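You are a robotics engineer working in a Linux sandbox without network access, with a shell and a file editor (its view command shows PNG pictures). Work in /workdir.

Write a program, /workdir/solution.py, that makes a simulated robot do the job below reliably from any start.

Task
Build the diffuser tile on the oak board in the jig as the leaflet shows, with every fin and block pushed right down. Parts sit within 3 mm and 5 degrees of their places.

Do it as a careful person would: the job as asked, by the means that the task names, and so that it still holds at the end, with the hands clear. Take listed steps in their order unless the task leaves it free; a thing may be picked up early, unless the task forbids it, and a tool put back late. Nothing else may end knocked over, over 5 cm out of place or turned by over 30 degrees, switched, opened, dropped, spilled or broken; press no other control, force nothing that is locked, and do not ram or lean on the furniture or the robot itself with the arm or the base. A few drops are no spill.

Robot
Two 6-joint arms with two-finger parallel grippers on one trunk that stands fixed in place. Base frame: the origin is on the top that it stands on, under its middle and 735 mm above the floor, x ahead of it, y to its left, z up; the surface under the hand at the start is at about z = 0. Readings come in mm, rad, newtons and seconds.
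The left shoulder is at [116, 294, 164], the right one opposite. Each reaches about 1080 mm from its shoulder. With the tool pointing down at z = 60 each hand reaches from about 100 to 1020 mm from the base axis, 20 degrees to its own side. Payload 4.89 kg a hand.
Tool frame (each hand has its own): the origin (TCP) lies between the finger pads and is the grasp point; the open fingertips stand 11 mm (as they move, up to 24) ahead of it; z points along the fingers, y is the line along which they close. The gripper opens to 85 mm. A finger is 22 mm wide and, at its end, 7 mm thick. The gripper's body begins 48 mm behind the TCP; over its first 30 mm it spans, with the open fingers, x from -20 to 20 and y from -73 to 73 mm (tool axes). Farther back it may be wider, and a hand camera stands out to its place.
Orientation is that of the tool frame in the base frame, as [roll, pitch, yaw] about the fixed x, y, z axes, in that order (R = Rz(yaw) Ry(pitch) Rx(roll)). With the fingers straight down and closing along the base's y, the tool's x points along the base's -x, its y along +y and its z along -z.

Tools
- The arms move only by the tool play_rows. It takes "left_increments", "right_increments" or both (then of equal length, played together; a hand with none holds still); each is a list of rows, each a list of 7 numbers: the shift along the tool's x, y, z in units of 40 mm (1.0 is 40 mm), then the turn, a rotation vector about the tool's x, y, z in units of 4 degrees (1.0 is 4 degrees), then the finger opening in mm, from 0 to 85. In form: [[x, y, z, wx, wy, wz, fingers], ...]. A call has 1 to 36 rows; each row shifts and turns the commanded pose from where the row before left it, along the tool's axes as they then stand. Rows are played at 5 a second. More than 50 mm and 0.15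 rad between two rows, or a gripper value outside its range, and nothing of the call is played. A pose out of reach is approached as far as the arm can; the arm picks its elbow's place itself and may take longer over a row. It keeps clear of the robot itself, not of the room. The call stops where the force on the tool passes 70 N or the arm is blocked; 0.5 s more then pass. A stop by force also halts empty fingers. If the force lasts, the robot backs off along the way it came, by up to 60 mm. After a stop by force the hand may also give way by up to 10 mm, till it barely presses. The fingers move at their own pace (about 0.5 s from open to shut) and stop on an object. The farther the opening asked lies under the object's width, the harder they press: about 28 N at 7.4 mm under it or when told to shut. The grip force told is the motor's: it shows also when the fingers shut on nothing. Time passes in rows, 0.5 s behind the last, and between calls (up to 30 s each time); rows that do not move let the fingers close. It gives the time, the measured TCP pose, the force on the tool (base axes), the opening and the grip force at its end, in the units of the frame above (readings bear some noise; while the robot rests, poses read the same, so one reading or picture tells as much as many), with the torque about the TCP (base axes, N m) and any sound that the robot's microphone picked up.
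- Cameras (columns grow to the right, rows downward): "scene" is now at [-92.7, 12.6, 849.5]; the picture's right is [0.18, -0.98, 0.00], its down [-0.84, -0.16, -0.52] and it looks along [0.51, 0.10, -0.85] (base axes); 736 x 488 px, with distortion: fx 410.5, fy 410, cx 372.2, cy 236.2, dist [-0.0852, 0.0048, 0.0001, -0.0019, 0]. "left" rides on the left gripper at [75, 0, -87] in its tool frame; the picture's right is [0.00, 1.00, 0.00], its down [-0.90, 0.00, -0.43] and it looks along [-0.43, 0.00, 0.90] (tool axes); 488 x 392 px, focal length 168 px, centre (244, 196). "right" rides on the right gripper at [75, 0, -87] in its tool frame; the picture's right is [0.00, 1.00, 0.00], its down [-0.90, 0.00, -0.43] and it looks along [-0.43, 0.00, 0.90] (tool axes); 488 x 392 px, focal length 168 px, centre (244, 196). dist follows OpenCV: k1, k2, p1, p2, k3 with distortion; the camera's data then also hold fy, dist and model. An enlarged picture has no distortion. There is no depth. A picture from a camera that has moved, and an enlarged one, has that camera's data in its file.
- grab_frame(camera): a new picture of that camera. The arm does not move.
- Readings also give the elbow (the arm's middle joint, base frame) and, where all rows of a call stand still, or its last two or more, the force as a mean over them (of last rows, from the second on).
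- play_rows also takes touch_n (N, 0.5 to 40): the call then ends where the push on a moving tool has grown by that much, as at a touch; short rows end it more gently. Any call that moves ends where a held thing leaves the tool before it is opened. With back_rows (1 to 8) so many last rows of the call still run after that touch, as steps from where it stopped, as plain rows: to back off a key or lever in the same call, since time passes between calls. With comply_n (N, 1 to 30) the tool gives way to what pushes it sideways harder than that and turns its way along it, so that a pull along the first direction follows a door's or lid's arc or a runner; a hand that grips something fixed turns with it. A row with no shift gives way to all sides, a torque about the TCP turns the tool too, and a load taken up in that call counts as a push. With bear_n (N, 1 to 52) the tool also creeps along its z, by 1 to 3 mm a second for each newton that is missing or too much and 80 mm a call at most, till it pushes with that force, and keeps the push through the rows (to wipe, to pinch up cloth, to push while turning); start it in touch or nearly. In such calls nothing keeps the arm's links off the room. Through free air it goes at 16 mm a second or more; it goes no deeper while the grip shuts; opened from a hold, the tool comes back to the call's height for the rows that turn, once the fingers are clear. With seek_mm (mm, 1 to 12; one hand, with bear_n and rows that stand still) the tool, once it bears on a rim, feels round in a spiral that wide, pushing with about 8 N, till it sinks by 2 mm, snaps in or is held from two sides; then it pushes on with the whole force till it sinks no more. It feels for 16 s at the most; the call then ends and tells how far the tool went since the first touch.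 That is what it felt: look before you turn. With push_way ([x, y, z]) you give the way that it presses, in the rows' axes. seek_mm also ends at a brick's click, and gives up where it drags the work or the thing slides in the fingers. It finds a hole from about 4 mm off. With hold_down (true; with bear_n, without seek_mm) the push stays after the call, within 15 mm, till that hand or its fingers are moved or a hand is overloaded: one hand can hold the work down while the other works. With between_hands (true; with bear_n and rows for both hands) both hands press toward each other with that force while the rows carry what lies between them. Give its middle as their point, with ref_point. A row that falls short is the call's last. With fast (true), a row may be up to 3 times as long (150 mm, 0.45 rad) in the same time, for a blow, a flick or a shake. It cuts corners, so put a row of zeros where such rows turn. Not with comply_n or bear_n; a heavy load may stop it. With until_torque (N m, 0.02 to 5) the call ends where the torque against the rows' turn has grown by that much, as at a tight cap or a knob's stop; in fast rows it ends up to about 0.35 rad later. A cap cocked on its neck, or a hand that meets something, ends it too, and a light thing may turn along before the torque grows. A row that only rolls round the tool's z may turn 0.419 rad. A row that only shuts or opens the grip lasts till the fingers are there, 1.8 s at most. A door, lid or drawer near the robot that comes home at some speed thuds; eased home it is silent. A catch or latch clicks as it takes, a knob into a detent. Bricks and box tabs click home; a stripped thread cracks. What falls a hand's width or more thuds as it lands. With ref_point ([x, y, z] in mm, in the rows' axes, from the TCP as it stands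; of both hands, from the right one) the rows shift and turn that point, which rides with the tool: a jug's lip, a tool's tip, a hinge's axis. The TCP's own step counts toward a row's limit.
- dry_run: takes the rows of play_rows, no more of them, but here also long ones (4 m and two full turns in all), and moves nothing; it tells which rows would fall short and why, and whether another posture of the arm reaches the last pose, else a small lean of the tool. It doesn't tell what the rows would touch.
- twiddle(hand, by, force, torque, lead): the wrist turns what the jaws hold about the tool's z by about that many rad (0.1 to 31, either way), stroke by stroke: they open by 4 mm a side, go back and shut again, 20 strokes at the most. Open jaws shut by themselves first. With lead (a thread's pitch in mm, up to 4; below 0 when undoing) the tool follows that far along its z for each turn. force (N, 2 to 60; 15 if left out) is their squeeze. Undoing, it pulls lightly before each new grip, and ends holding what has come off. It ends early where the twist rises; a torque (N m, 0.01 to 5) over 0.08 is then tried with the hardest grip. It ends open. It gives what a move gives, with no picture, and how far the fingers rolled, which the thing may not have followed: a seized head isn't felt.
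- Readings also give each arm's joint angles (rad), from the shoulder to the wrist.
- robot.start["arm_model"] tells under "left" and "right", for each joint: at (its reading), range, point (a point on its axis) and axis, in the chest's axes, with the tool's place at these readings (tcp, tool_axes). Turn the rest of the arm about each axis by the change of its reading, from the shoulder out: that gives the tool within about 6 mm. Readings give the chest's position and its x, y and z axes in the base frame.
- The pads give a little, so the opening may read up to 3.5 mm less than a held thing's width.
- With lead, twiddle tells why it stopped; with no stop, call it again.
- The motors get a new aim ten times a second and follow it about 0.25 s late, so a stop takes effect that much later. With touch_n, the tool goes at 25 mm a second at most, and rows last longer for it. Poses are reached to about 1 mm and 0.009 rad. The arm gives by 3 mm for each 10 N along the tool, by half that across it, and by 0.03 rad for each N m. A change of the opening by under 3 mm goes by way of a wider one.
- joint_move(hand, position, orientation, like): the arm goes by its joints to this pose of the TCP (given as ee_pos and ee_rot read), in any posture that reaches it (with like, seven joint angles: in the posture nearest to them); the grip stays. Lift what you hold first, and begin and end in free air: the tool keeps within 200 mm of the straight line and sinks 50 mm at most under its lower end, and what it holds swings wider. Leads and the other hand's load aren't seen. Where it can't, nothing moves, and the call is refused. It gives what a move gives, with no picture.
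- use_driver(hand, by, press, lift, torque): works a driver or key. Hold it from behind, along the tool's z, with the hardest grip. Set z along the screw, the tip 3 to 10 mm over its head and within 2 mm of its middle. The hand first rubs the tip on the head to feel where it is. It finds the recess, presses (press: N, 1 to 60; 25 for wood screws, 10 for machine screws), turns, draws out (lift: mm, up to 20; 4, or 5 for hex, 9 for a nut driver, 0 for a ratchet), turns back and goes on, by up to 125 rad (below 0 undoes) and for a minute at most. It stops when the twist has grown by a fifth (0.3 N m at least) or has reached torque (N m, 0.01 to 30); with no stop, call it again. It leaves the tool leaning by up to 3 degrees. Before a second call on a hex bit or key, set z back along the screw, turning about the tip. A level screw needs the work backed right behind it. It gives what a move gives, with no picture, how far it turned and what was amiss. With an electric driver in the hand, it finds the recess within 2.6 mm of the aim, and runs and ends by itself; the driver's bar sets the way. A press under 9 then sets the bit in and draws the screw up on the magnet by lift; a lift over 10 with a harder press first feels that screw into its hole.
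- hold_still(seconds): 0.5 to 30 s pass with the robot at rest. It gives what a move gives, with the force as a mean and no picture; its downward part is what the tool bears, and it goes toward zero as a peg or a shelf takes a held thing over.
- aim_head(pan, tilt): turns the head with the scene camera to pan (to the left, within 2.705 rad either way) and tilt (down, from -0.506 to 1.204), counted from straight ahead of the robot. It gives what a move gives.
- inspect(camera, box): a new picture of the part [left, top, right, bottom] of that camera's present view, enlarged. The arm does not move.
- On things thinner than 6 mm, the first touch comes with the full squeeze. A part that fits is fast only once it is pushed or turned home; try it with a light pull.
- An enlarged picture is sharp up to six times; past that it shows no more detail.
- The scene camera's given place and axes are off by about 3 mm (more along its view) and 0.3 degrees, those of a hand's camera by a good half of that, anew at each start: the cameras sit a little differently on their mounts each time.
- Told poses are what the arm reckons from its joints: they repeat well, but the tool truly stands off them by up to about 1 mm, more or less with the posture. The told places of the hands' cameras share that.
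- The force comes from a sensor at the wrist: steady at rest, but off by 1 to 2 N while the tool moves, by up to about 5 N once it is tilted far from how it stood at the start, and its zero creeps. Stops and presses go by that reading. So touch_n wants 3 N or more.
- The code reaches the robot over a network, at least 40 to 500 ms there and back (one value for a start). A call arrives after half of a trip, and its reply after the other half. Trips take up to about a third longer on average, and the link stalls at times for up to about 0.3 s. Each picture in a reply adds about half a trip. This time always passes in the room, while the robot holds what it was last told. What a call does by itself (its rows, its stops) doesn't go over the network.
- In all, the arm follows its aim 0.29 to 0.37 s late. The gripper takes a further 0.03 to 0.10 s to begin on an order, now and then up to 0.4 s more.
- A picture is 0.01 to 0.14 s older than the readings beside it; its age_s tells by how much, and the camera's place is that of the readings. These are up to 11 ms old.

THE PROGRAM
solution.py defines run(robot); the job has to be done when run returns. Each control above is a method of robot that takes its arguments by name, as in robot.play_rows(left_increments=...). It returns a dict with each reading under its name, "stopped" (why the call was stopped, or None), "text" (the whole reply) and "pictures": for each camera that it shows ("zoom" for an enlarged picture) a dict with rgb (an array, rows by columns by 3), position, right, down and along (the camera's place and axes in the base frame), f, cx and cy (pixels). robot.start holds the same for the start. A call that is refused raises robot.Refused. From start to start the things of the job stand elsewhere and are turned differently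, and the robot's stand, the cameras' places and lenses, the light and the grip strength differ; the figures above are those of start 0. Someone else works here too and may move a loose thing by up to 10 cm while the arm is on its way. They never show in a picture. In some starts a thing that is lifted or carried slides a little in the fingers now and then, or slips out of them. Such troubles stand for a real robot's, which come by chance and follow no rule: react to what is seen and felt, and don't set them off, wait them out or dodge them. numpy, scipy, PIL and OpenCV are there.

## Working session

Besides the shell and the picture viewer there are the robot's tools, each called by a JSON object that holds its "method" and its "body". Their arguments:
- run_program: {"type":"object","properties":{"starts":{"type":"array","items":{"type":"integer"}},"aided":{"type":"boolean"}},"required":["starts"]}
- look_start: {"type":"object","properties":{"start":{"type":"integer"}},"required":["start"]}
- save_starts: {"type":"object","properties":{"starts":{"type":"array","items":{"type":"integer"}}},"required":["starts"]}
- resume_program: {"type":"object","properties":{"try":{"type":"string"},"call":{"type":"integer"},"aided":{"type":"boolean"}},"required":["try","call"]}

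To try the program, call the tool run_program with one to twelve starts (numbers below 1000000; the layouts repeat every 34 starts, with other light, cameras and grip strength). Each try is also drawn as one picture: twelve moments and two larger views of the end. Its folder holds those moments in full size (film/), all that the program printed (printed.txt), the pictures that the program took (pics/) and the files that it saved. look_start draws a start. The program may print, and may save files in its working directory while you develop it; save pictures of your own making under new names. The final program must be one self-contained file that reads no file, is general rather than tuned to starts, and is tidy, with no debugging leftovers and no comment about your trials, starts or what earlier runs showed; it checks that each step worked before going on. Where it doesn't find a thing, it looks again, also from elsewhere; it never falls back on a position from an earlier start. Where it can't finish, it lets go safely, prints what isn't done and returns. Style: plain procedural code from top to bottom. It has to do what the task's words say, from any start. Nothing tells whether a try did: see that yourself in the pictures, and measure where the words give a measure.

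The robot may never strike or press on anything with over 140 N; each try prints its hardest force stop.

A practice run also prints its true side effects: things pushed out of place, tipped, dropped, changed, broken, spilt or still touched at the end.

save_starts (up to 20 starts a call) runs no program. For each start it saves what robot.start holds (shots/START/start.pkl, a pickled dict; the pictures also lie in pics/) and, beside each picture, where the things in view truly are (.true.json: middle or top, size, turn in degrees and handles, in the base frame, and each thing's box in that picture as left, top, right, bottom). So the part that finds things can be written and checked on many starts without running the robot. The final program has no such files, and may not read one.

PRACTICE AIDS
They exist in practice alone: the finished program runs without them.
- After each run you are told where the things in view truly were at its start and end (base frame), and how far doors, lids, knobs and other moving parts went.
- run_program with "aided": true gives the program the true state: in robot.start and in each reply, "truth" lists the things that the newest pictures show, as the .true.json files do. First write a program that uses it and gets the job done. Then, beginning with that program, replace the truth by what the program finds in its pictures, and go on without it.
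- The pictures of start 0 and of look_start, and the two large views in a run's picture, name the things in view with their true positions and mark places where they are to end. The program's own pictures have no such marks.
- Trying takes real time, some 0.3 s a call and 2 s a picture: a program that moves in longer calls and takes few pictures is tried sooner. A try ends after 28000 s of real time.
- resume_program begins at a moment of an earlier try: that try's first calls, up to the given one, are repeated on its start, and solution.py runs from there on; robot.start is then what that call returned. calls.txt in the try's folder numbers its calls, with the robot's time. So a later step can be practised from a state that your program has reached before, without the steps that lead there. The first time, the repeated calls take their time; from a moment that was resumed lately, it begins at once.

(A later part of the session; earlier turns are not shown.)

```bash
cd /workdir && cat src/00_head.py src/10_arm.py src/20_motion.py
```

```text
"""Builds the diffuser tile: birch fins, walnut fins, then the blocks row by row from the back.

Lengths are in mm and angles in rad. A pose is a 4 x 4 matrix, in the base frame unless it is said otherwise.
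The board's own x runs along its grooves to the right, and its y to the back, as the leaflet shows it.
"""
import itertools
from types import SimpleNamespace as Record

import cv2
import numpy as np
from scipy.optimize import least_squares
from scipy.spatial.transform import Rotation

ROWS = {"back": ("teal", "yellow", "red"), "middle": ("yellow", "red", "teal"), "front": ("red", "teal", "yellow")}
SIZE = {"birch": (167, 6, 46), "walnut": (167, 6, 40), "yellow": (40, 40, 26), "teal": (40, 40, 46), "red": (40, 40, 64)}
FINS, BLOCKS = ("birch", "walnut"), ("yellow", "teal", "red")
PITCH, BOARD_TOP, LATTICE_TOP, GROOVE_DEPTH = 47, 18, 58, 6
RACK_PITCH, RACK_FLOOR, RACK_TOP = 36, 6, 16
# The room: a door stands just beyond the table's left end, at this x of the board; elsewhere an elbow may overhang it.
DOOR, TABLE_BEHIND, ROOM_BEHIND = -672, 190, 340


class Setback(Exception):
    """A step did not work."""


# ---------------------------------------------------------------- geometry

DOWN = np.diag([-1.0, 1.0, -1.0, 1.0])


def shift(x, y, z):
    pose = np.eye(4)
    pose[:3, 3] = x, y, z
    return pose


def turn(x, y, z):
    pose = np.eye(4)
    pose[:3, :3] = Rotation.from_rotvec([x, y, z]).as_matrix()
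    return pose


def raised(pose, by):
    return shift(0, 0, by) @ pose


def spot(x, y, z, yaw):
    return shift(x, y, z) @ turn(0, 0, yaw)


def inverse(pose):
    return np.linalg.inv(pose)


def carry(pose, points):
    return points @ pose[:3, :3].T + pose[:3, 3]


def twist(pose):
    return Rotation.from_matrix(pose[:3, :3]).as_rotvec()


def yaw_of(pose):
    return np.arctan2(pose[1, 0], pose[0, 0])


def distance(a, b):
    return np.linalg.norm(a[:2, 3] - b[:2, 3])


def between(a, b, share):
    step = inverse(a) @ b
    return a @ shift(*share * step[:3, 3]) @ turn(*share * twist(step))


def grid(*axes):
    return np.stack(np.meshgrid(*axes, indexing="ij"), -1).reshape(-1, len(axes)).astype(float)


def box(length, width, height):
    """The corners of a box whose origin is the middle of its underside."""
    return grid([-length / 2, length / 2], [-width / 2, width / 2], [0, height])


# ---------------------------------------------------------------- the arms and the room they need
# A posture is (heading, reach, height, pitch, lean, roll): the wrist's place in the arm's plane and its three angles.

SIDE = {"left": 1, "right": -1}
OTHER = {"left": "right", "right": "left"}
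UPPER_ARM, FOREARM, WRIST_LINK, WRIST_OFFSET, HAND = 425, 392, 100, 134, 242
AMPLE = 50
LEAFLET = np.array([[x, y, z] for x in (-210, 210) for y, z in ((-97, 0), (54, 265), (97, 0))], float)
WAYS = np.vstack([np.delete(grid(*[(-1, 0, 1)] * 3), 13, 0), grid((-1, 0, 1), [-0.87], [0.495]), [[0, 0.987, 0.16]]])
WAYS /= np.linalg.norm(WAYS, axis=1, keepdims=True)
POST = np.vstack([grid([0], [0], (10, 35), [52]), grid([0], [0], [70], [32]),
                  grid(np.linspace(-115, 56, 12), (-16, 16), [100], [19]),
                  np.linspace((-10, 0, 125, 27), (-145, 0, 720, 27), 24), [(-135, 0, 780, 70), (-100, 0, 850, 75)]])


def shoulder(hand):
    return np.array([60.0, 420.0 * SIDE[hand], 164.0])


def fingertip(opening):
    """How far the fingertips stand ahead of the TCP."""
    return np.interp(opening, (0, 28, 40, 60, 85), (24, 23.7, 22.5, 19, 11))


def posture_of(hand, tool):
    x, y, z = tool[:3, 3] - HAND * tool[:3, 2] - shoulder(hand)
    reach = np.sqrt(max(x * x + y * y - WRIST_OFFSET ** 2, 1))
    heading = (np.arctan2(y, x) + SIDE[hand] * np.arctan2(WRIST_OFFSET, reach) + np.pi) % (2 * np.pi) - np.pi
    angles = Rotation.from_matrix((turn(0, 0, -heading) @ tool @ DOWN)[:3, :3]).as_euler("YXZ")
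    return np.array([heading, reach, z, *angles])


def skeleton(hand, postures):
    """For many postures: points along the arm, the tool's poses, and the angle that the tightest joint has to spare."""
    heading, reach, height, pitch, lean, roll = postures.T
    out, rise = reach - WRIST_LINK * np.cos(pitch), height + WRIST_LINK * np.sin(pitch)
    elbow = np.arccos(np.clip((out ** 2 + rise ** 2 - UPPER_ARM ** 2 - FOREARM ** 2) / (2 * UPPER_ARM * FOREARM), -1, 1))
    lift = np.arctan2(out, rise) - np.arctan2(FOREARM * np.sin(elbow), UPPER_ARM + FOREARM * np.cos(elbow))
    joints = np.stack([heading, lift, elbow, lift + elbow - pitch, lean, roll], 1)
    spare = np.minimum(joints - (-2.9, -1.6, 0.22, -1.1, -1.1, -3.04), (2.9, 1.9, 2.72, 4.7, 1.1, 3.04) - joints).min(1)
    plane = Rotation.from_rotvec(np.outer(heading, (0, 0, 1)))
    knee = UPPER_ARM * np.sin(lift), UPPER_ARM * np.cos(lift)
    stations = [(0, 0, 0), (0, 0, 142), (*knee, 138), (*knee, 7), (out, rise, 7), (out, rise, WRIST_OFFSET),
                (reach, height, WRIST_OFFSET)]
    points = [shoulder(hand) + plane.apply(np.stack(np.broadcast_arrays(d, -SIDE[hand] * n, z, heading)[:3], 1))
              for d, z, n in stations]
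    tools = np.tile(np.eye(4), (len(postures), 1, 1))
    tools[:, :3, :3] = (plane * Rotation.from_euler("YXZ", postures[:, 3:])).as_matrix() @ DOWN[:3, :3]
    tools[:, :3, 3] = points[-1] + HAND * tools[:, :3, 2]
    return points, tools, spare


def hand_balls(opening, load):
    """Balls (x, y, z, radius) in the tool's frame that fill the hand and what it holds."""
    tip, side = fingertip(opening), opening / 2
    balls = [grid((-7, 0, 7), (-side - 4, side + 4), (tip - 4, tip - 12), [5]),
             grid((-6, 6), (-side - 5, side + 5), (tip - 22, tip - 32), [7]),
             grid([0], (-side - 12, side + 12), [tip - 52], [18]), grid([0], (-50, 50), [-66], [24]),
             grid([0], [0], (-88, -125, -165, -205), [42]), [(80, 0, -98, 30)]]
    if load:
        length, width, height = SIZE[load.part.kind]
        points = grid(np.linspace(-length / 2, length / 2, 7), (-width / 2, width / 2), (0, height))
        balls.append(np.c_[carry(load.pose, points), np.full(len(points), 2)])
    return np.vstack(balls)


def arm_balls(hand, postures, opening, load=None):
    """Centres and radii of balls that fill the arm; the first TRUNK_BALLS are its shoulder and upper arm."""
    points, tools, spare = skeleton(hand, postures)
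    links = ((2, 64), (8, 54), (3, 60), (8, 44), (3, 48), (2, 48))
    centres = [a + (b - a) * (k + 1) / count for a, b, (count, _) in zip(points, points[1:], links) for k in range(count)]
    radii = [radius for count, radius in links for _ in range(count)]
    held = hand_balls(opening, load)
    carried = np.einsum("nij,mj->nmi", tools[:, :3, :3], held[:, :3]) + tools[:, None, :3, 3]
    return np.concatenate([np.stack(centres, 1), carried], 1), np.r_[radii, held[:, 3]], spare


TRUNK_BALLS, LINK_BALLS = 10, 26


def pedestal(hand):
    return grid(*shoulder(hand)[:2, None], (20, 65, 115, 164), [72])


def standing_balls(job, hand):
    centres, radii, _ = arm_balls(hand, posture_of(hand, job.aim[hand])[None], job.opening[hand])
    return np.c_[centres[0], radii]


def ball_gaps(centres, radii, others, other_radii):
    apart = np.linalg.norm(centres[:, :, None] - others[..., None, :, :], axis=-1)
    return (apart - radii[:, None] - other_radii).min((1, 2))


def clearance(job, hand, postures, opening, load=None, skip=None, berth=None):
    """The least gap around the arm in each posture, up to AMPLE; the other arm counts only with a berth to be given to it."""
    centres, radii, spare = arm_balls(hand, postures, opening, load)
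    gaps = np.minimum(np.minimum(centres[..., 2], centres[..., 0] + job.room_behind) - radii, AMPLE)
    all_radii = np.broadcast_to(radii, gaps.shape)
    for thing in job.fixtures + job.parts:
        if thing is not skip and not (load and thing is load.part):
            local = carry(inverse(thing.pose), centres)
            near = (np.abs(local) < np.abs(thing.corners).max(0) + radii[:, None] + AMPLE).all(-1)
            outside = (local[near] @ WAYS.T - (thing.corners @ WAYS.T).max(0)).max(1)
            gaps[near] = np.minimum(gaps[near], outside - all_radii[near])
    robot = [POST, pedestal(OTHER[hand]) + (0, 0, 0, 22)] + ([standing_balls(job, OTHER[hand]) + (0, 0, 0, berth)] if berth else [])
    robot, own = np.vstack(robot), pedestal(hand)
    hand_part = centres[:, LINK_BALLS - 2:], radii[LINK_BALLS - 2:]
    return np.min([gaps.min(1), 250 * spare, ball_gaps(centres, radii, robot[:, :3], robot[:, 3]),
                   ball_gaps(*hand_part, own[:, :3], own[:, 3] + 10),
                   ball_gaps(*hand_part, centres[:, :TRUNK_BALLS], radii[:TRUNK_BALLS] + 10)], 0)


def room_for(job, hand, tools, opening, **options):
    """The least gap over these poses of the tool, once the other arm has made way."""
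    return clearance(job, hand, np.array([posture_of(hand, tool) for tool in tools]), opening, **options).min()


# ---------------------------------------------------------------- moving

def tool_pose(reading, hand):
    pose = shift(*reading[hand + "_ee_pos"])
    pose[:3, :3] = Rotation.from_euler("xyz", reading[hand + "_ee_rot"]).as_matrix()
    return pose


def play(job, hand, tools, **options):
    """Plays the poses as rows. Returns whether a touch ended them; any other stop is a setback, as is a lost load."""
    for first in range(0, len(tools), 36):
        batch = [job.aim[hand], *tools[first:first + 36]]
        steps = [inverse(a) @ b for a, b in zip(batch, batch[1:])]
        rows = [np.r_[step[:3, 3] / 40, np.degrees(twist(step)) / 4, job.opening[hand]].tolist() for step in steps]
        job.reading = job.robot.play_rows(**{hand + "_increments": rows}, **options)
        reached, stopped, load = tool_pose(job.reading, hand), job.reading["stopped"], job.load[hand]
        astray = np.linalg.norm(reached[:3, 3] - batch[-1][:3, 3]) > 12
        job.aim[hand] = reached if stopped or astray or "bear_n" in options else batch[-1]
        if load and job.reading[hand + "_width"] < load.size[1] - 4:
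            load.part.pose, load.part.lost, job.load[hand] = reached @ load.pose, True, None
            raise Setback(f"the {load.part.kind} part slipped out of the fingers")
        if stopped and ("as much as was asked" in stopped or "seek_mm" in options):
            return True
        if stopped:
            raise Setback(stopped)
        if astray:
            break
    return False


def straight(job, hand, goal, stride=30, **options):
    step = inverse(job.aim[hand]) @ goal
    count = int(max(np.linalg.norm(step[:3, 3]) / stride, np.linalg.norm(twist(step)) / 0.12)) + 1
    return play(job, hand, [between(job.aim[hand], goal, (k + 1) / count) for k in range(count)], **options)


def set_fingers(job, hand, opening):
    if opening != job.opening[hand]:
        job.opening[hand] = opening
        play(job, hand, [job.aim[hand]] * 3)


def settle(job, hand, goal):
    """Goes the last short way to a pose in free air, and corrects the aim by what the arm reports."""
    for _ in range(3):
        if not np.allclose(job.aim[hand], goal, atol=1e-4):
            straight(job, hand, goal)
        reached = tool_pose(job.reading, hand)
        job.aim[hand] = between(goal, reached, 0.7)
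        if np.abs(reached - goal)[:3, 3].max() < 0.8 and np.linalg.norm(twist(inverse(goal) @ reached)) < 0.012:
            return


def leg(a, b, stride):
    """Postures from a to b, so close that no part of the hand goes much over stride from one to the next."""
    swing, reach, height, pitch, lean, roll = b - a
    travel = np.linalg.norm([swing * (max(a[1], b[1]) + WRIST_OFFSET), reach, height]) + HAND * np.hypot(pitch, lean)
    count = int(max(travel, 320 * (abs(swing + roll) + np.hypot(pitch, lean))) / stride) + 1
    return a + (b - a) * np.arange(1, count + 1)[:, None] / count


def stopovers(start, goal):
    """Postures to try on the way: above both ends at growing heights, then others at random."""
    for rise, end in itertools.product((0, 30, 70, 130, 220), (start, goal)):
        yield np.r_[end[:2], max(min(start[2], 400), min(goal[2], 400)) + rise, end[3:]]
    chance = np.random.default_rng(0)
    for attempt in range(900):
        share = np.clip(chance.uniform(-0.4, 1.4, 6), 0, 1)
        spread = np.array([0.5, 150, 150, 0.15, 0.15, 0.5]) * min(0.2 + attempt / 200, 1.3)
        yield start + (goal - start) * share + chance.normal(0, spread) + (0, 0, 50, 0, 0, 0)


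def route(job, hand, goal, berth):
    """Poses that lead the hand to a posture without touching anything, or None."""
    def gaps(*postures):
        return clearance(job, hand, np.vstack(postures), job.opening[hand], job.load[hand], berth=berth)

    def free(a, b):
        found = gaps(a, leg(a, b, 15))
        along = np.arange(len(found)) / 2
        return (found >= np.minimum(np.minimum(found[0] + along, found[-1] + along[::-1]) - 2, 10)).all()

    def poses(stops):
        return list(skeleton(hand, np.vstack([np.vstack([leg(a, b, 42), b]) for a, b in zip(stops, stops[1:])]))[1])

    start = posture_of(hand, job.aim[hand])
    if gaps(goal)[0] <= 0:
        return None
    if free(start, goal):
        return poses([start, goal])
    sides = [[start]], [[goal]]
    for stop in stopovers(start, goal):
        if gaps(stop)[0] > 10:
            joined = []
            for ways in sides:
                nearest = sorted(ways, key=lambda way: 12 * len(way) + len(leg(way[-1], stop, 42)))[:3]
                way = next((way for way in nearest if free(way[-1], stop)), None)
                if way:
                    ways.append(way + [stop])
                    joined.append(ways[-1])
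            if len(joined) == 2:
                return poses(joined[0] + joined[1][-2::-1])
    return None


def follow(job, hand, goal):
    """Takes the hand to a posture, giving the other arm a wider berth whenever the robot stops short; says if it got there."""
    for berth in (15, 50, 80):
        tools = route(job, hand, goal, berth)
        if tools is None:
            break
        play(job, hand, tools)
        if job.aim[hand] is tools[-1]:
            return True
    return False


def make_way(job, hand, postures):
    """Stands the other arm upright, facing so that this one has room for these postures."""
    other = OTHER[hand]
    centres, radii, _ = arm_balls(hand, postures, 85)
    now = posture_of(other, job.aim[other])

    def gap(posture):
        balls, sizes, _ = arm_balls(other, posture[None], 85)
        return min(ball_gaps(centres, radii, balls[0], sizes).min(), 70)

    if now[2] > 650 and gap(now) >= 70:
        return
    stands = [np.array([now[0] + swing, reach, 716, 0, 0, 0]) for swing in np.arange(-12, 13) / 4 for reach in (170, 280)]
    stands = (stand for stand in sorted(stands, key=lambda s: 10 * abs(s[0] - now[0]) + s[1] / 100 - gap(s))
              if clearance(job, other, leg(np.r_[now[0], stand[1:]], stand, 20), 85).min() > 5)
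    for stand in itertools.islice(stands, 8):
        if follow(job, other, stand):
            return


def travel(job, hand, goal):
    """Takes the hand through free air to a pose."""
    if not follow(job, hand, posture_of(hand, goal)):
        raise Setback("no free way")
    settle(job, hand, goal)
```

```bash
cd /workdir && cat src/30_vision.py src/40_survey.py
```

```text
# ---------------------------------------------------------------- seeing

MOUNT = np.array([[0, -0.9026, -0.4305, 75], [1, 0, 0, 0], [0, -0.4305, 0.9026, -86.6], [0, 0, 0, 1]])
UNSEEN, UNKNOWN, TABLE, CARD, WOOD = range(5)
SHADE = {"birch": WOOD, "walnut": WOOD, "yellow": 5, "teal": 6, "red": 7}
TABLE_TINT = np.array([0.81, 1.0, 1.2])


def project(view, points, mount=None):
    local = carry(inverse(view.tool @ (view.mount if mount is None else mount)), points)
    return local[..., :2] * (view.f / np.maximum(local[..., 2:], 1)) + view.centre


def table_tint(rgb):
    """The camera's colour cast, judged by the table, which is the bluest large thing in view."""
    pixels = rgb[::2, ::2].reshape(-1, 3) + 4.0
    pixels = pixels[pixels[:, 2] > 0.6 * pixels[:, 2].mean()]
    table = pixels[np.argsort(pixels[:, 0] / pixels[:, 2])[:3000]]
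    for _ in range(3):
        tint = np.median(table / table[:, 1:2], 0) / TABLE_TINT
        red, green, blue = (pixels / tint).T
        table = pixels[(blue > 1.13 * red) & (blue > 1.03 * green)]
    return tint


def shades(rgb, tint):
    smooth = cv2.GaussianBlur(((rgb + 4.0) / tint / 255).astype(np.float32), (0, 0), 0.7)
    hue, strength, light = cv2.split(cv2.cvtColor(smooth, cv2.COLOR_RGB2HSV))
    hue = (hue + 75) % 360 - 75
    rules = ((UNKNOWN, light < 0.07), (CARD, (strength < 0.15) & (light > 0.5)),
             (TABLE, (hue > 200) & (hue < 235) & (strength > 0.18)),
             (SHADE["teal"], (hue > 160) & (hue <= 200) & (strength > 0.24)),
             (SHADE["red"], (hue < 14) & (strength > 0.25)),
             (SHADE["yellow"], (hue > 38.5) & (hue < 60) & (strength > 0.55)),
             (WOOD, (hue > 0) & (hue < 62) & (strength > 0.15)))
    return np.select([rule for _, rule in rules], [shade for shade, _ in rules], UNKNOWN).astype(np.uint8)


def look(job, hand, window=None):
    """A picture from a hand's camera, with each pixel sorted by colour and the robot blanked out."""
    if window:
        picture = job.robot.inspect(camera=hand, box=list(window))["pictures"]["zoom"]
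    else:
        picture = job.robot.grab_frame(camera=hand)["pictures"][hand]
    rgb = np.asarray(picture["rgb"])
    if not window or not job.tints[hand]:
        job.tints[hand].append(table_tint(rgb))
    view = Record(rgb=rgb, tool=tool_pose(job.reading, hand), mount=job.mount[hand], f=picture["f"],
                  centre=np.array([picture["cx"], picture["cy"]]) - 0.5,
                  shades=shades(rgb, np.median(job.tints[hand], 0)))
    rows, columns = np.indices(rgb.shape[:2])
    across, down = np.abs(columns - view.centre[0]) / view.f, (rows - view.centre[1]) / view.f
    view.shades[(down > 0.06) & ((across > (job.reading[hand + "_width"] / 2 - 2) / 135) | (down > 0.55))] = UNSEEN
    balls = np.vstack([standing_balls(job, hand)[:LINK_BALLS - 2], standing_balls(job, OTHER[hand]), *map(pedestal, SIDE)])
    balls = balls[carry(inverse(view.tool @ view.mount), balls[:, :3])[:, 2] > 1.5 * balls[:, 3]]
    view.shades[silhouettes(view, [ball[:3] + WAYS * ball[3] * 1.3 for ball in balls])] = UNSEEN
    return view


def silhouettes(view, bodies):
    """Marks the pixels that any of these convex bodies, each given by its corners, takes up."""
    marks = np.zeros(view.shades.shape, np.uint8)
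    for corners in bodies:
        cv2.fillConvexPoly(marks, cv2.convexHull(np.clip(project(view, corners), -9000, 9000).astype(np.int32)), 1)
    return marks > 0


def swollen(thing, margin):
    return carry(thing.pose, (thing.corners[:, None] + margin * WAYS).reshape(-1, 3))


def shades_at(views, points):
    found = []
    for view in views:
        pixel = np.clip(project(view, points) + 1.5, 0, np.array(view.shades.shape[::-1]) + 1).astype(int)
        found.append(np.pad(view.shades, 1)[pixel[..., 1], pixel[..., 0]])
    return np.array(found)


def match(views, pattern, places):
    """How well a pattern fits at each (x, y, yaw): its inside has its colour, and some view sees past its outline."""
    def seen(points):
        cos, sin = np.cos(places[:, 2:]), np.sin(places[:, 2:])
        x, y, z = points.T
        return shades_at(views, np.stack(np.broadcast_arrays(places[:, :1] + cos * x - sin * y,
                                                             places[:, 1:2] + sin * x + cos * y, z), -1))

    inside, around = seen(pattern.inside), seen(pattern.around)
    filled = np.isin(inside, pattern.shades).sum(0) / np.maximum((inside != UNSEEN).sum(0), 1)
    hollow = (inside == TABLE).sum(0) > 0.27 * (inside != UNSEEN).sum(0)
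    free = np.where((around == TABLE).any(0), 1, 0.6 * ~np.isin(around, [UNSEEN, *pattern.shades]).all(0))
    in_view = [np.maximum((shown != UNSEEN).any(0).mean(1), 0.7) for shown in (inside, around)]
    return np.mean(filled * ~hollow, 1) / in_view[0] * (1 - np.mean(hollow, 1)) * np.mean(free, 1) / in_view[1]


def refine(views, pattern, place):
    """Climbs from a rough (x, y, yaw) to the best fit nearby."""
    steps = grid(*[np.arange(-2, 3)] * 3) * (1, 1, 1 / np.abs(pattern.around[:, :2]).max())
    for stride in pattern.stride * np.array([0.5, 0.35, 0.2, 0.1, 0.05]):
        places = place + steps * stride
        scores = match(views, pattern, places)
        place = places[scores.argmax()] if stride > 0.3 * pattern.stride else places[scores > scores.max() - 2e-3].mean(0)
    return Record(score=scores.max(), pose=spot(place[0], place[1], 0, place[2]))


def search(views, pattern, middle, extent, count=1):
    """The best separate fits of a pattern within extent (x, y) either way of a pose, the best first."""
    places = carry(middle, grid(*[np.arange(-half, half + 1, pattern.stride) for half in extent], [0])) * (1, 1, 0)
    core = shades_at(views, places[:, None] + ring(3 * pattern.stride, 3 * pattern.stride, pattern.inside[:, 2].mean(), 2))
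    places = places[np.isin(core, pattern.shades).sum((0, 2)) > 0.12 * (core != UNSEEN).sum((0, 2))]
    turns = np.arange(0, pattern.symmetry, 1.2 * pattern.stride / np.abs(pattern.around[:, :2]).max())
    scores = np.concatenate([match(views, pattern, places + (0, 0, yaw)) for yaw in turns])
    places = np.vstack([places + (0, 0, yaw) for yaw in turns])
    fits = []
    while len(fits) < 4 + 4 * count and np.any(scores > 0.05):
        rough = places[scores.argmax()]
        fits.append(refine(views, pattern, rough))
        alike = np.cos((places[:, 2] - rough[2]) * 2 * np.pi / pattern.symmetry) > 0
        scores[alike & (np.hypot(*(places - rough)[:, :2].T) < pattern.apart / 2)] = 0
    kept = []
    for fit in sorted(fits, key=lambda fit: -fit.score):
        if fit.score > pattern.least and all(distance(fit.pose, other.pose) > pattern.apart for other in kept):
            kept.append(fit)
    return kept[:count]


def ring(length, width, height, count):
    """Points along the four sides of a rectangle."""
    along = np.linspace(-0.4, 0.4, count)
    return np.vstack([grid(along * length, (-width / 2, width / 2), [height]),
                      grid((-length / 2, length / 2), along * width, [height])])


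def leaflet_pattern():
    def on_card(across, up):
        x, share = grid(across, up).T
        return np.c_[x, -97 + 151 * share, 265 * share]

    up = np.linspace(0.1, 0.95, 6)
    inside = np.vstack([ring(400, 175, 1, 5), on_card((-200, 200), up), on_card(np.linspace(-160, 160, 7), (0.05, 0.85, 0.95))])
    around = np.vstack([ring(445, 220, 0, 6), on_card((-222, 222), up), on_card(np.linspace(-190, 190, 7), (1.05, 1.2))])
    return Record(inside=inside, around=around, shades=[CARD], stride=24, symmetry=2 * np.pi, apart=330, least=0.25)


def board_pattern():
    return Record(inside=np.vstack([ring(182, 182, BOARD_TOP, 6), ring(90, 90, BOARD_TOP, 2)]),
                  around=np.vstack([ring(150, 204, BOARD_TOP, 6)[:12], ring(204, 150, BOARD_TOP, 6)[12:]]),
                  shades=[WOOD, SHADE["yellow"]], stride=10, symmetry=np.pi / 2, apart=100, least=0.72)


def rack_pattern():
    lanes = (np.arange(4) - 1.5) * RACK_PITCH
    inside = np.vstack([grid((-78, -60, -40, 0, 40, 60, 78), lanes, [36]), grid((-45, 0, 45), (-36, 0, 36), [RACK_FLOOR])])
    around = np.vstack([grid((-75, 75), (-72, -36, 0, 36, 72), (25, 42)), grid((-92, 92), lanes, [36]),
                        grid((-45, -15, 15, 45), (-76, 76), [10])])
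    return Record(inside=inside, around=around, shades=[WOOD, SHADE["yellow"], SHADE["red"]], stride=8, symmetry=np.pi,
                  apart=140, least=0.62)


def block_pattern(kind, size, gaps):
    """A block that takes up this length, width and height, probed at these gaps from its faces."""
    length, width, height = size
    inside = [ring(length - 2 * gap, width - 2 * gap, z, 3) for gap in gaps for z in (gap, height - gap)]
    around = [ring(length + 2 * gap, width + 2 * gap, z, 3) for gap in gaps for z in (0, height)]
    return Record(inside=np.vstack(inside), around=np.vstack(around), shades=[SHADE[kind]], stride=6,
                  symmetry=np.pi / 2 if length == width else np.pi, apart=38, least=0.25)


def fin_pattern(top):
    """A standing fin, told by the end at its -x, which overhangs the table."""
    end = np.array([-82, -80, -77, -64])
    return Record(inside=np.vstack([grid(end, (-2, -1, 1, 2), [top]), grid(np.linspace(-50, 80, 6), [0], [top])]),
                  around=np.vstack([grid(end, (-6, -4, 4, 6), [top]), grid((-90, -87, -85), (-1.5, 0, 1.5), [top])]),
                  shades=[UNKNOWN, CARD, WOOD, SHADE["yellow"], SHADE["red"]])


def outline(corners, spacing):
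    """Points along a chain of corners, each paired with one just ahead of it."""
    pairs = []
    for a, b in zip(np.array(corners, float), np.array(corners[1:], float)):
        count = max(3, round(np.linalg.norm(b - a) / spacing))
        pairs += [(a + (b - a) * share, a + (b - a) * (share + 0.01)) for share in np.arange(1, count + 1) / (count + 1)]
    return np.array(pairs)


def nearest_edges(view, pairs, reach, signed):
    """For pairs of pixels along edges: the sharpest step across each, its normal, and whether it is a clear one."""
    along = pairs[:, 1] - pairs[:, 0]
    along /= np.linalg.norm(along, axis=1, keepdims=True)
    normal = along[:, ::-1] * (-1, 1)
    offsets = np.arange(-reach - 1, reach + 1.1, 0.5)
    pixels = (pairs[:, :1] + normal[:, None] * offsets[:, None]).astype(np.float32)
    picture = cv2.GaussianBlur(view.rgb.astype(np.float32), (0, 0), 1.0)
    profile = np.mean([cv2.remap(picture, pixels + np.float32(aside * along[:, None]), None, cv2.INTER_LINEAR,
                                 borderMode=cv2.BORDER_REPLICATE) for aside in (-2, 0, 2)], 0)
    steps = profile[:, 2:] - profile[:, :-2]
    steps = steps.mean(2) if signed else np.linalg.norm(steps, axis=2) / np.sqrt(3)
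    best = np.clip(steps.argmax(1), 1, steps.shape[1] - 2)
    before, peak, after = (steps[np.arange(len(best)), best + k] for k in (-1, 0, 1))
    offset = offsets[best + 1] + 0.25 * (before - after) / np.minimum(before - 2 * peak + after, -1e-6)
    inside = ((pairs[:, 0] > reach + 3) & (pairs[:, 0] < np.array(picture.shape[1::-1]) - reach - 3)).all(1)
    return pairs[:, 0] + normal * offset[:, None], normal, inside & (peak > 1.5) & (peak >= before) & (peak >= after)


def fit_edges(views, pixels_of, numbers, stiffness, reaches, signed):
    """Adjusts numbers till the edges pixels_of(view, numbers) lie on the pictures' own; also gives how many then do."""
    expected = numbers.copy()

    def misses(trial):
        return [((pixels_of(view, trial)[:, 0] - found) * normal).sum(1) * clear
                for view, (found, normal, clear) in zip(views, edges)]

    for reach in reaches:
        edges = [nearest_edges(view, pixels_of(view, numbers), reach, signed) for view in views]
        numbers = least_squares(lambda trial: np.concatenate([*misses(trial), (trial - expected) * stiffness]),
                                numbers, loss="soft_l1", f_scale=reach / 6).x
    return numbers, np.mean([(np.abs(miss) < 1) & clear for miss, (_, _, clear) in zip(misses(numbers), edges)])


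# ---------------------------------------------------------------- finding things

SURVEY_HEIGHT, CLOSE_WINDOW = 480, (114, 50, 374, 259)
LANES = (np.arange(4) - 1.5) * PITCH


def new_part(kind, pose):
    return Record(kind=kind, pose=pose, corners=box(*SIZE[kind]), seen_from=None, lost=False, misses=0, stuck=0, presses=0)


def without(things, thing):
    return [other for other in things if other is not thing]


def hide_leaflets(job, views):
    for view in views:
        view.shades[silhouettes(view, [carry(leaflet, np.minimum(LEAFLET, (999, 54, 999))) for leaflet in job.leaflets])] = UNSEEN


def wood_as_yellow(job, view):
    """The view with whatever has the colour of wood, but lies away from all wooden things, taken for glaring yellow."""
    wooden = silhouettes(view, [swollen(thing, 5) for thing in job.fixtures + job.parts if thing.kind in ("board", "jig", "rack", *FINS)])
    return Record(**{**vars(view), "shades": np.where((view.shades == WOOD) & ~wooden, SHADE["yellow"], view.shades)})


def look_around(job):
    """Raises both hands where they stand and looks all round from there."""
    for hand in SIDE:
        straight(job, hand, shift(0, 0, max(SURVEY_HEIGHT - job.aim[hand][2, 3], 0)) @ job.aim[hand])
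    views = []
    for hand in SIDE:
        stand = posture_of(hand, job.aim[hand])
        for roll in (2.9, 1.5, 0, -1.5):
            if follow(job, hand, np.r_[stand[:5], roll]):
                views.append(look(job, hand))
    return views


def go(job, hand, goal, also=()):
    """Travels to a pose once the other arm is out of the way of it and of the poses in also."""
    ends = np.array([posture_of(hand, tool) for tool in (job.aim[hand], goal, *also)])
    make_way(job, hand, np.vstack([leg(ends[0], ends[1], 120), ends[1:]]))
    travel(job, hand, goal)


def look_from(job, hand, tool, window):
    """A picture from a pose of the tool; None if the hand does not get there."""
    job.opening[hand] = 85
    try:
        go(job, hand, tool)
    except Setback:
        return None
    return look(job, hand, window)


def look_at(job, point, favourite, height=400, aside=(0, 0), window=None):
    """A picture of a point, with the camera as nearly above it, or that far aside, as a hand gets; None if neither does."""
    options = []
    for hand in SIDE:
        now = posture_of(hand, job.aim[hand])
        postures = grid(np.arange(-1.9, 2, 0.1), np.arange(270, 860, 45), [height + HAND - 164], [0], [0], np.arange(-3, 4) * 0.8)
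        cameras = skeleton(hand, postures)[1] @ MOUNT
        x, y, z = (inverse(cameras) @ np.r_[point, 1]).T[:3]
        cost = (np.linalg.norm(cameras[:, :2, 3] - point[:2] - aside, axis=1) + 150 * np.abs(y / z + 0.5)
                + 250 * (hand != favourite) + 10 * np.abs(postures[:, 5] - now[5]))
        framed = np.flatnonzero((np.abs(x) < (0.5 if window else 0.9) * z) & (y < -0.15 * z) & (y > -0.9 * z))
        framed = framed[np.argsort(cost[framed])][:200]
        if len(framed):
            options += [(cost[k], hand, cameras[k]) for k in framed[clearance(job, hand, postures[framed], 85) > 20]]
    options.sort(key=lambda option: option[0])
    return next(filter(None, (look_from(job, hand, camera @ inverse(MOUNT), window) for _, hand, camera in options[:4])), None)


def find_fixtures(job, views):
    """Finds the leaflets, the board and the racks with their fins; returns whether all of them are there."""
    table = shift(520, 0, 0), (680, 850)
    boards = search(views, board_pattern(), *table)
    job.leaflets = [fit.pose for fit in search(views, leaflet_pattern(), *table, 4)
                    if all(150 < distance(fit.pose, board.pose) < 480 for board in boards)][:2]
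    job.fixtures = [Record(kind="leaflet", pose=pose, corners=(LEAFLET[:, None] + 12 * WAYS).reshape(-1, 3))
                    for pose in job.leaflets]
    if not boards or not job.leaflets:
        return False
    behind = np.mean(job.leaflets, 0)[:3, 3] - boards[0].pose[:3, 3]
    job.board = max((boards[0].pose @ turn(0, 0, k * np.pi / 2) for k in range(4)), key=lambda pose: pose[:3, 1] @ behind)
    racks = [fit.pose for fit in search(views, rack_pattern(), job.board, (450, 350), 2)]
    job.fixtures += [Record(kind="board", pose=job.board, corners=box(190, 190, BOARD_TOP)),
                     *(Record(kind="jig", pose=job.board @ shift(*corner), corners=box(40, 40, 10)) for corner in box(180, 180, 0)[::2]),
                     Record(kind="door", pose=job.board @ shift(DOOR - 200, 0, -100), corners=box(400, 4000, 2000))]
    job.room_behind = ROOM_BEHIND
    job.fixtures += [Record(kind="rack", pose=pose, corners=box(124, 128, RACK_TOP)) for pose in racks]
    lanes = (np.arange(4) - 1.5) * RACK_PITCH
    racks.sort(key=lambda pose: -brightness(views, carry(pose, grid(np.linspace(-75, 75, 11), lanes, (30, 40)))))
    job.parts = [new_part(kind, pose @ shift(0, y, RACK_FLOOR)) for kind, pose in zip(FINS, racks) for y in lanes]
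    return len(job.leaflets) == len(racks) == 2 and all((inverse(job.board) @ pose)[1, 3] > 120 for pose in job.leaflets)


def brightness(views, points):
    """How light the darker ones of these points look."""
    levels = []
    for view in views:
        pixels = project(view, points[~np.isin(shades_at([view], points)[0], (UNSEEN, TABLE, CARD))]).astype(int)
        levels += list(view.rgb[pixels[:, 1], pixels[:, 0], 1])
    return np.percentile(levels or [0], 20)


def find_blocks(job, views, middle, extent, gaps):
    """Brings what is known of the standing blocks up to date with what these pictures show around a pose; gives those seen."""
    views, seen = [wood_as_yellow(job, view) for view in views], []
    for kind in BLOCKS:
        fits = search(views, block_pattern(kind, SIZE[kind], gaps), middle, extent, 6)
        fits = [fit for fit in fits if fit.score > 0.45 and on_table(job, fit.pose)
                and np.abs((inverse(job.board) @ fit.pose)[:2, 3]).max() > 100]
        for part in [part for part in job.parts if part.kind == kind]:
            bare = (shades_at(views, middle_of(part) + ring(24, 24, 0, 2)) == TABLE).any(0).mean() > 0.6
            if not stands_well(part):
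                fits = [fit for fit in fits if distance(part.pose, fit.pose) > 50]
            elif bare or any(distance(part.pose, fit.pose) < 36 for fit in fits):
                job.parts = without(job.parts, part)
        seen += [new_part(kind, fit.pose) for fit in fits[:3]]
    job.parts += seen
    return seen


def fit_block(view, kind, guess):
    """The pose of a standing block, fitted from a guess to the edges of its top and of the sides that face the camera."""
    length, _, height = SIZE[kind]
    eye = carry(inverse(guess), (view.tool @ view.mount)[:3, 3])
    corners = np.array([(-1, -1), (1, -1), (1, 1), (-1, 1), (-1, -1)]) * length / 2
    chains = [[(*corner, height) for corner in corners]]
    chains += [[(*a, height), (*a, 0), (*b, 0), (*b, height)] for a, b in zip(corners, corners[1:])
               if eye[:2] @ (a + b) / length > 0.75 * length]
    edges = np.vstack([outline(chain, 5) for chain in chains])
    inward = (0, 0, height / 2) - edges

    def pose_of(numbers):
        return guess @ spot(*numbers[:2], 0, numbers[2] / length)

    def pixels_of(view, numbers):
        return project(view, carry(pose_of(numbers), edges + numbers[3] * inward / (length / 2, length / 2, height / 2)))

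    starts = np.c_[np.vstack([(0, 0, 0), 4 * np.eye(3), -4 * np.eye(3)]), np.full(7, 0.5)]
    fits = [fit_edges([view], pixels_of, start, np.array([0.1, 0.1, 0.1, 3]), (8, 5, 3, 2), False) for start in starts]
    numbers, share = max(fits, key=lambda fit: fit[1])
    return pose_of(numbers) if share > 0.5 else guess


def find_fin(view, kind, guess):
    """The pose of a fin that stands near a guess whose -x is toward the camera; or None."""
    length, width, height = SIZE[kind]
    places = carry(guess, grid(np.arange(-20, 21), np.arange(-12, 13), [0])) * (1, 1, 0) + (0, 0, yaw_of(guess))
    scores = match([view], fin_pattern(guess[2, 3] + height), places)
    if scores.max() < 0.6:
        return None
    x, y, yaw = places[scores > scores.max() - 0.01].mean(0)
    sides = np.vstack([outline([(-length / 2, side, height), (length / 2, side, height)], 4) for side in (-width / 2, width / 2)])
    end = outline([(-length / 2, side, height) for side in (-2.5, 2.5)], 0.7)

    def pose_of(numbers):
        return spot(x, y, guess[2, 3], yaw) @ spot(numbers[0] - 75, numbers[1], 0, numbers[2] / 80) @ shift(75, 0, 0)

    def fit(edges, numbers, stiffness, reaches):
        return fit_edges([view], lambda view, trial: project(view, carry(pose_of(trial), edges)), np.array(numbers),
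                         np.array(stiffness), reaches, False)

    aligned = max((fit(sides, (0, 0, skew), (9, 3, 1), (3, 2, 2)) for skew in np.arange(-4.5, 4.6, 1.5)), key=lambda f: f[1])[0]
    return pose_of(fit(end, aligned, (0.1, 99, 99), (12, 3))[0])


def on_table(job, pose):
    """Whether a place lies on the table, in front of the leaflets' backs and not under the robot's shoulders."""
    x, y, _ = (inverse(job.board) @ pose)[:3, 3]
    return -400 < y < 300 and abs(x) < 625 and all(distance(pose, shift(*shoulder(hand))) > 85 for hand in SIDE)


def search_table(job, views):
    """Adds views from other places till the board, the racks and the leaflets are all found."""
    for point in grid((500, 300, 700), (0, 250, -250), [0]):
        if find_fixtures(job, views):
            return
        views += filter(None, [look_at(job, point, "left" if len(views) % 2 else "right", SURVEY_HEIGHT)])
    raise Setback("the board, the racks and the leaflets were not all found")


def survey(job):
    views = look_around(job)
    search_table(job, views)
    for point in carry(job.board, grid((-400, 0, 400), [-20], [0])):
        views += filter(None, [look_at(job, point, "left" if point[1] > -60 else "right")])
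    search_table(job, views)
    hide_leaflets(job, views)
    job.views = views
    find_blocks(job, views, job.board, (780, 480), (4, 7))


def calibrate(job, hand, height):
    """Fits the board's place and the camera's mount together, to the grooves as seen from all round; says if that worked."""
    tools = [job.board @ shift(0, 0, height) @ DOWN @ turn(0, 0, k * np.pi / 4) for k in range(8)]
    tools = sorted((tool for tool in tools if room_for(job, hand, [tool], 85) > 10), key=lambda tool: posture_of(hand, tool)[5])
    spread = np.linspace(0, len(tools) - 1, min(4, len(tools))).round().astype(int)
    views = list(filter(None, [look_from(job, hand, tools[k], CLOSE_WINDOW) for k in spread]))
    if len(views) < 3:
        return False
    grooves = np.vstack([outline([(x, y + side, BOARD_TOP) for x, side in ((-84, -3.45), (84, -3.45), (84, 3.45), (-84, 3.45),
                                                                           (-84, -3.45))], 11) for y in LANES])

    def poses(numbers):
        mount = shift(*MOUNT[:3, 3] + numbers[3:6]) @ turn(*numbers[6:] / 200, 0) @ shift(*-MOUNT[:3, 3]) @ MOUNT
        return job.board @ spot(*numbers[:2], 0, numbers[2] / 100), mount

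    def pixels_of(view, numbers):
        board, mount = poses(numbers)
        return project(view, carry(board, grooves), mount)

    numbers, share = fit_edges(views, pixels_of, np.zeros(8), np.r_[0, 0, 0, [0.2] * 5], (16, 12, 8, 5, 3, 3), True)
    if share < 0.5:
        return False
    board, job.mount[hand] = poses(numbers)
    job.boards[hand] = raised(board, np.clip(press(job, hand, board @ shift(0, 0, BOARD_TOP), 12), -2, 2))
    straight(job, hand, raised(job.aim[hand], 80))
    return True
```

```bash
cd /workdir && cat src/45_locate.py
```

```text
# ---------------------------------------------------------------- finding a part that may lie any way up

WIDE_WINDOW = (104, 0, 384, 225)
SLOT_WIDTH, SLOT_DEPTH = 6.6, 20


def middle_of(part):
    return carry(part.pose, np.array([0, 0, SIZE[part.kind][2] / 2]))


def marks_on(kind):
    """Points about a part's middle: on its edges, with their axis and the normals beside them, on its faces, and inside."""
    half, unit = np.array(SIZE[kind]) / 2, np.eye(3)
    edges, faces = [], []
    if kind in BLOCKS:
        for (a, b, c), s, t in itertools.product(((0, 1, 2), (1, 2, 0), (2, 0, 1)), (-1, 1), (-1, 1)):
            edges += [(half * (share * unit[a] + s * unit[b] + t * unit[c]), a, s * unit[b], t * unit[c]) for share in (-0.6, 0, 0.6)]
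            faces += [(half * (side * unit[a] + 0.7 * s * unit[b] + 0.7 * t * unit[c]), side * unit[a], half[b] * half[c])
                      for side in (-1, 1)]
    else:
        up = unit[2] * (1 if kind == "birch" else -1)
        for side in (unit[1], -unit[1]):
            plain, slotted = side * half - up * half, side * half + up * half
            edges += [(plain + x * unit[0], 0, side, -up) for x in (-76, -52, -20, 20, 52, 76)]
            edges += [(slotted + x * unit[0], 0, side, up) for x in (-78, -56, -38, 0, 38, 56, 78)]
            for way in (unit[0], -unit[0]):
                edges += [((side + way + share * up) * half, 2, side, way) for share in (-0.7, -0.25, 0.25, 0.7)]
                edges += [(slotted + x * unit[0] + way * SLOT_WIDTH / 2 - up * SLOT_DEPTH / 2, 2, side, side) for x in LANES]
            faces += [((side + share * up) * half + x * unit[0], side, half[0] * half[2] / 2.5)
                      for x in (-79, -47, 0, 47, 79) for share in (-0.75, 0.75)]
        faces += [(way * half + x * unit[0], way, half[0] * half[1]) for x in (-79, -47, 47, 79) for way in (up, -up)]
    inner = grid((-77, -55, -39, -8, 8, 39, 55, 77), (-2, 2), (-13, 13)) if kind in FINS else grid(*np.outer(half - 3, (-1, 0, 1)))
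    points, axes, normals, others = (np.array(column) for column in zip(*edges))
    spots, facing, areas = (np.array(column) for column in zip(*faces))
    return Record(points=np.vstack([points, points + 3 * (normals + others), spots]), axes=axes, others=others,
                  normals=np.vstack([normals, facing]), depths=(np.vstack([points, spots]) * np.vstack([normals, facing])).sum(1),
                  areas=areas / (4 * np.prod(np.sort(half)[1:])), inner=inner, half=half)


def unexplained(job, view, kind, part=None):
    """Pixels that have this kind's colour, and those of them that no other known thing accounts for."""
    if kind in FINS:
        own = np.isin(view.shades, (WOOD, SHADE["yellow"], SHADE["red"]))
        alike = [thing for thing in job.fixtures + job.parts if thing.kind not in ("door", "teal")]
    else:
        own = wood_as_yellow(job, view).shades == SHADE[kind]
        alike = [thing for thing in job.fixtures + job.parts if thing.kind == kind]
    return own, own & ~silhouettes(view, [swollen(thing, 5) for thing in without(alike, part)])


def evidence(job, view, part):
    """Adds to a view how far each pixel is from an edge in each of eight directions, and what its colour says for the part."""
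    picture = cv2.GaussianBlur(np.sqrt(view.rgb.astype(np.float32) + 4), (0, 0), 1.1)
    across, down = (cv2.Sobel(picture, cv2.CV_32F, dx, 1 - dx) for dx in (1, 0))
    strongest = np.hypot(across, down).argmax(2)[..., None]
    across, down = (np.take_along_axis(slope, strongest, 2)[..., 0] for slope in (across, down))
    lines = (cv2.Canny((100 * across).astype(np.int16), (100 * down).astype(np.int16), 80, 150, L2gradient=True) > 0)
    lines &= view.shades != UNSEEN
    direction = np.arctan2(across, -down)
    view.gaps = [cv2.distanceTransform(np.uint8(~lines | (np.cos(2 * direction - k * np.pi / 4) < 0.75)), cv2.DIST_L2, 3)
                 for k in range(8)]
    own, fresh = unexplained(job, view, part.kind, part)
    fins = silhouettes(view, [swollen(thing, 1) for thing in without(job.fixtures + job.parts, part) if thing.kind in FINS])
    colour = np.select([fresh, own | (view.shades <= UNKNOWN), fins & (view.shades == WOOD)], [1.0, 0.0, -0.2], -1.5)
    view.colour = np.pad(cv2.GaussianBlur(colour, (0, 0), 1.5), 1)


def height_map(job, part, middle, rack):
    """The tops of the known things on a 1 mm grid of 600 x 600 about a point, with the racks taken to be that high."""
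    heights = np.zeros((600, 600), np.float32)
    for thing in without(job.fixtures + job.parts, part):
        if thing.kind not in ("leaflet", "door"):
            corners = carry(thing.pose, box(124, 128, rack) if thing.kind == "rack" else thing.corners)
            outline = cv2.convexHull((corners[:, 1::-1] - middle[1::-1] + 300).round().astype(np.int32))
            heights = np.maximum(heights, cv2.fillConvexPoly(np.zeros_like(heights), outline, corners[:, 2].max()))
    return lambda points: heights[tuple(np.moveaxis(np.clip(points[..., :2] - middle[:2] + 300.5, 0, 599).astype(int), -1, 0))]


def pose_scores(views, marks, turns, middles, heights, supports):
    """How well each pose's edges lie on edges and its outline on its colour, less what it sinks into things or floats."""
    inner = marks.inner @ turns.transpose(0, 2, 1) + middles[:, None]
    scores = (-0.1 * np.clip(heights(inner) - inner[..., 2], 0, 10).mean(1)
              - 0.01 * np.clip((inner[..., 2] - supports(inner)).min(1) - 9, 0, 20))
    count = len(marks.axes)
    for view in views:
        camera = inverse(view.tool @ view.mount)
        axes, centres = (camera[:3, :3] @ turns).transpose(0, 2, 1), carry(camera, middles)
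        local = marks.points @ axes + centres[:, None]
        rays = local[..., :2] / local[..., 2:]
        pixels = np.clip(rays * view.f + view.centre + 1.5, 0, np.array(view.colour.shape[::-1]) - 1).astype(int)
        columns, rows = pixels[..., 0], pixels[..., 1]
        eye = -np.einsum("nij,nj->ni", axes, centres)
        facing = eye @ marks.normals.T - marks.depths
        shown = np.add(facing[:, :count] > 0, eye @ marks.others.T > (marks.points[:count] * marks.others).sum(1), dtype=int)
        along = axes[:, marks.axes, :2] - rays[:, :count] * axes[:, marks.axes, 2:]
        direction = np.round(np.arctan2(along[..., 1], along[..., 0]) * 8 / np.pi).astype(int) % 8
        colour = view.colour[rows[:, count:], columns[:, count:]]
        on_edges = view.nearness[direction, rows[:, :count], columns[:, :count]] * (shown > 0)
        spilling = np.maximum(colour[:, :count], 0) * (shown == 1)
        on_colour = (colour[:, count:] * np.maximum(facing[:, count:], 0)) @ marks.areas / np.linalg.norm(eye, axis=1)
        scores += ((on_edges - 0.7 * spilling).mean(1) / 0.7 + 0.3 * on_colour) / len(views)
    return scores


def resting_poses(part, marks, supports, count, chance):
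    """Random turns and middles in which the part might have come to rest near its pose."""
    def sometimes(share, values):
        return values * (chance.random(count) < share)

    quarter = chance.choice((-1, 0, 1), count) * np.pi / 2
    spread = (0.6, 0.15) if part.kind in FINS else (0.5, 0.5)
    angles = np.c_[yaw_of(part.pose) + chance.normal(0, 0.15, count) + sometimes(0.5, chance.uniform(-np.pi, np.pi, count)),
                   sometimes(0.4, chance.normal(0, spread[1], count)), quarter + sometimes(0.5, chance.normal(0, spread[0], count))]
    turns = Rotation.from_euler("ZYX", angles).as_matrix()
    middles = middle_of(part) + chance.normal(0, 1, (count, 3)) * chance.choice((25, 60), (count, 1))
    feet = middles + (turns @ (chance.uniform(-1, 1, (count, 3, 1)) * marks.half[:, None]))[..., 0]
    middles[:, 2] = supports(feet) + np.abs(turns[:, 2]) @ marks.half
    return turns, middles


def fit_part(job, views, part):
    """The best of many random poses, each bettered in ever smaller steps; gives the pose and its score."""
    chance, marks = np.random.default_rng(0), marks_on(part.kind)
    heights, supports = (height_map(job, part, middle_of(part), rack) for rack in (RACK_FLOOR, RACK_TOP))
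    turns, middles = resting_poses(part, marks, supports, 90000, chance)
    for view in views:
        evidence(job, view, part)
    for keep, stride, blur in ((600, 4, 8), (200, 3, 6), (60, 2, 4), (20, 1.2, 3), (8, 0.6, 2.5), (4, 0.3, 2.5)):
        for view in views:
            near = [np.exp(-np.minimum(gap / blur, 9) ** 2) for gap in view.gaps]
            view.nearness = np.array([np.pad((each - cv2.blur(each, (41, 41)) - 0.1) * (view.shades != UNSEEN), 1) for each in near])
        scores = np.concatenate([pose_scores(views, marks, turns[k:k + 5000], middles[k:k + 5000], heights, supports)
                                 for k in range(0, len(turns), 5000)])
        best = np.argsort(-scores)[:keep]
        turns, middles, tries = turns[best], middles[best], min(6000 // keep, 150)
        for _ in range(6):
            steps = chance.normal(0, stride, (keep, tries, 6)) * (chance.random((keep, tries, 6)) < 0.5)
            spins = steps[..., 3:] / np.hypot(marks.half[[1, 2, 0]], marks.half[[2, 0, 1]])
            steps[:, 0], spins[:, :5] = 0, np.vstack([(0, 0, 0), np.eye(3) * np.pi / (2 - (part.kind in FINS)), (0, 0, 0)])
            steps[:, 4, 0] *= 8
            new_turns = turns[:, None] @ Rotation.from_rotvec(spins.reshape(-1, 3)).as_matrix().reshape(keep, tries, 3, 3)
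            new_middles = middles[:, None] + steps[..., :3] @ turns.transpose(0, 2, 1)
            scores = pose_scores(views, marks, new_turns.reshape(-1, 3, 3), new_middles.reshape(-1, 3), heights,
                                 supports).reshape(keep, tries)
            best = np.arange(keep), scores.argmax(1)
            turns, middles, scores = new_turns[best], new_middles[best], scores[best]
    pose = shift(*middles[scores.argmax()])
    pose[:3, :3] = turns[scores.argmax()]
    return pose @ shift(0, 0, -marks.half[2]), scores.max()


def levelled(part):
    """The part's pose, made exact if it lies squarely on the table or stands in a rack."""
    half = np.array(SIZE[part.kind]) / 2
    pose = part.pose @ shift(0, 0, half[2])
    if part.kind in BLOCKS and pose[2, 2] < 0:
        pose = pose @ turn(np.pi, 0, 0)
    axis = np.abs(pose[2, :3]).argmax()
    lean = np.cross(pose[:3, axis] * np.sign(pose[2, axis]), (0, 0, 1))
    wobble = np.delete(np.abs(pose[2, :3]) * half, axis).max()
    for floor in (0, RACK_FLOOR) if part.kind in FINS and axis == 2 else (0,):
        if wobble < 4.5 and np.linalg.norm(lean) < 0.17 and abs(pose[2, 3] - half[axis] - floor) < 3.5:
            pose = shift(*pose[:2, 3], floor + half[axis]) @ turn(*lean) @ shift(*-pose[:3, 3]) @ pose
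            break
    return pose @ shift(0, 0, -half[2])


def locate(job, part):
    """Finds a part near where it was last known to be, from three sides; forgets it if it is not there."""
    for attempt in range(3):
        point = np.r_[middle_of(part)[:2], 20]
        bearings = yaw_of(part.pose) + np.pi / 2 + attempt + np.arange(3) * 2 * np.pi / 3
        views = [look_at(job, point, job.builders[0], 170 + 50 * attempt, 80 * np.array([np.cos(a), np.sin(a)]), WIDE_WINDOW)
                 for a in bearings]
        views = [view for view in views if view]
        if len(views) > 1:
            hide_leaflets(job, views)
            pose, score = fit_part(job, views, part)
            if score > (0.3 if part.kind in FINS else 0.36) and on_table(job, pose):
                part.pose, part.lost = pose, False
                part.pose = levelled(part)
                if np.linalg.norm((middle_of(part) - point)[:2]) < 80:
                    return
    if part.lost:
        job.parts = without(job.parts, part)


def look_for(job, kind):
    """Looks over the next stretch of the table for a missing part."""
    y, x = grid((-60, -240), (0, -300, 300, -550, 550))[job.searches % 10]
    hand = job.builders[0] if job.searches // 10 % 2 == 0 else OTHER[job.builders[0]]
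    job.searches += 1
    view = look_at(job, carry(job.board, np.array([x, y, 0])), hand, 330)
    if view is None:
        return
    hide_leaflets(job, [view])
    if kind in BLOCKS:
        find_blocks(job, [view], job.board @ shift(x, y, 0), (330, 330), (3, 6))
    camera = view.tool @ view.mount
    _, _, blobs, centres = cv2.connectedComponentsWithStats(np.uint8(unexplained(job, view, kind)[1]))
    for k in np.argsort(-blobs[1:, cv2.CC_STAT_AREA])[:3] + 1:
        ray = camera[:3, :3] @ np.r_[(centres[k] - view.centre) / view.f, 1]
        place = spot(*(camera[:3, 3] + ray * (15 - camera[2, 3]) / ray[2])[:2], 0, 0)
        if blobs[k, cv2.CC_STAT_AREA] > 100 and ray[2] < -0.6 and on_table(job, place):
            job.parts.append(new_part(kind, place))
            job.parts[-1].lost = True
            return
```

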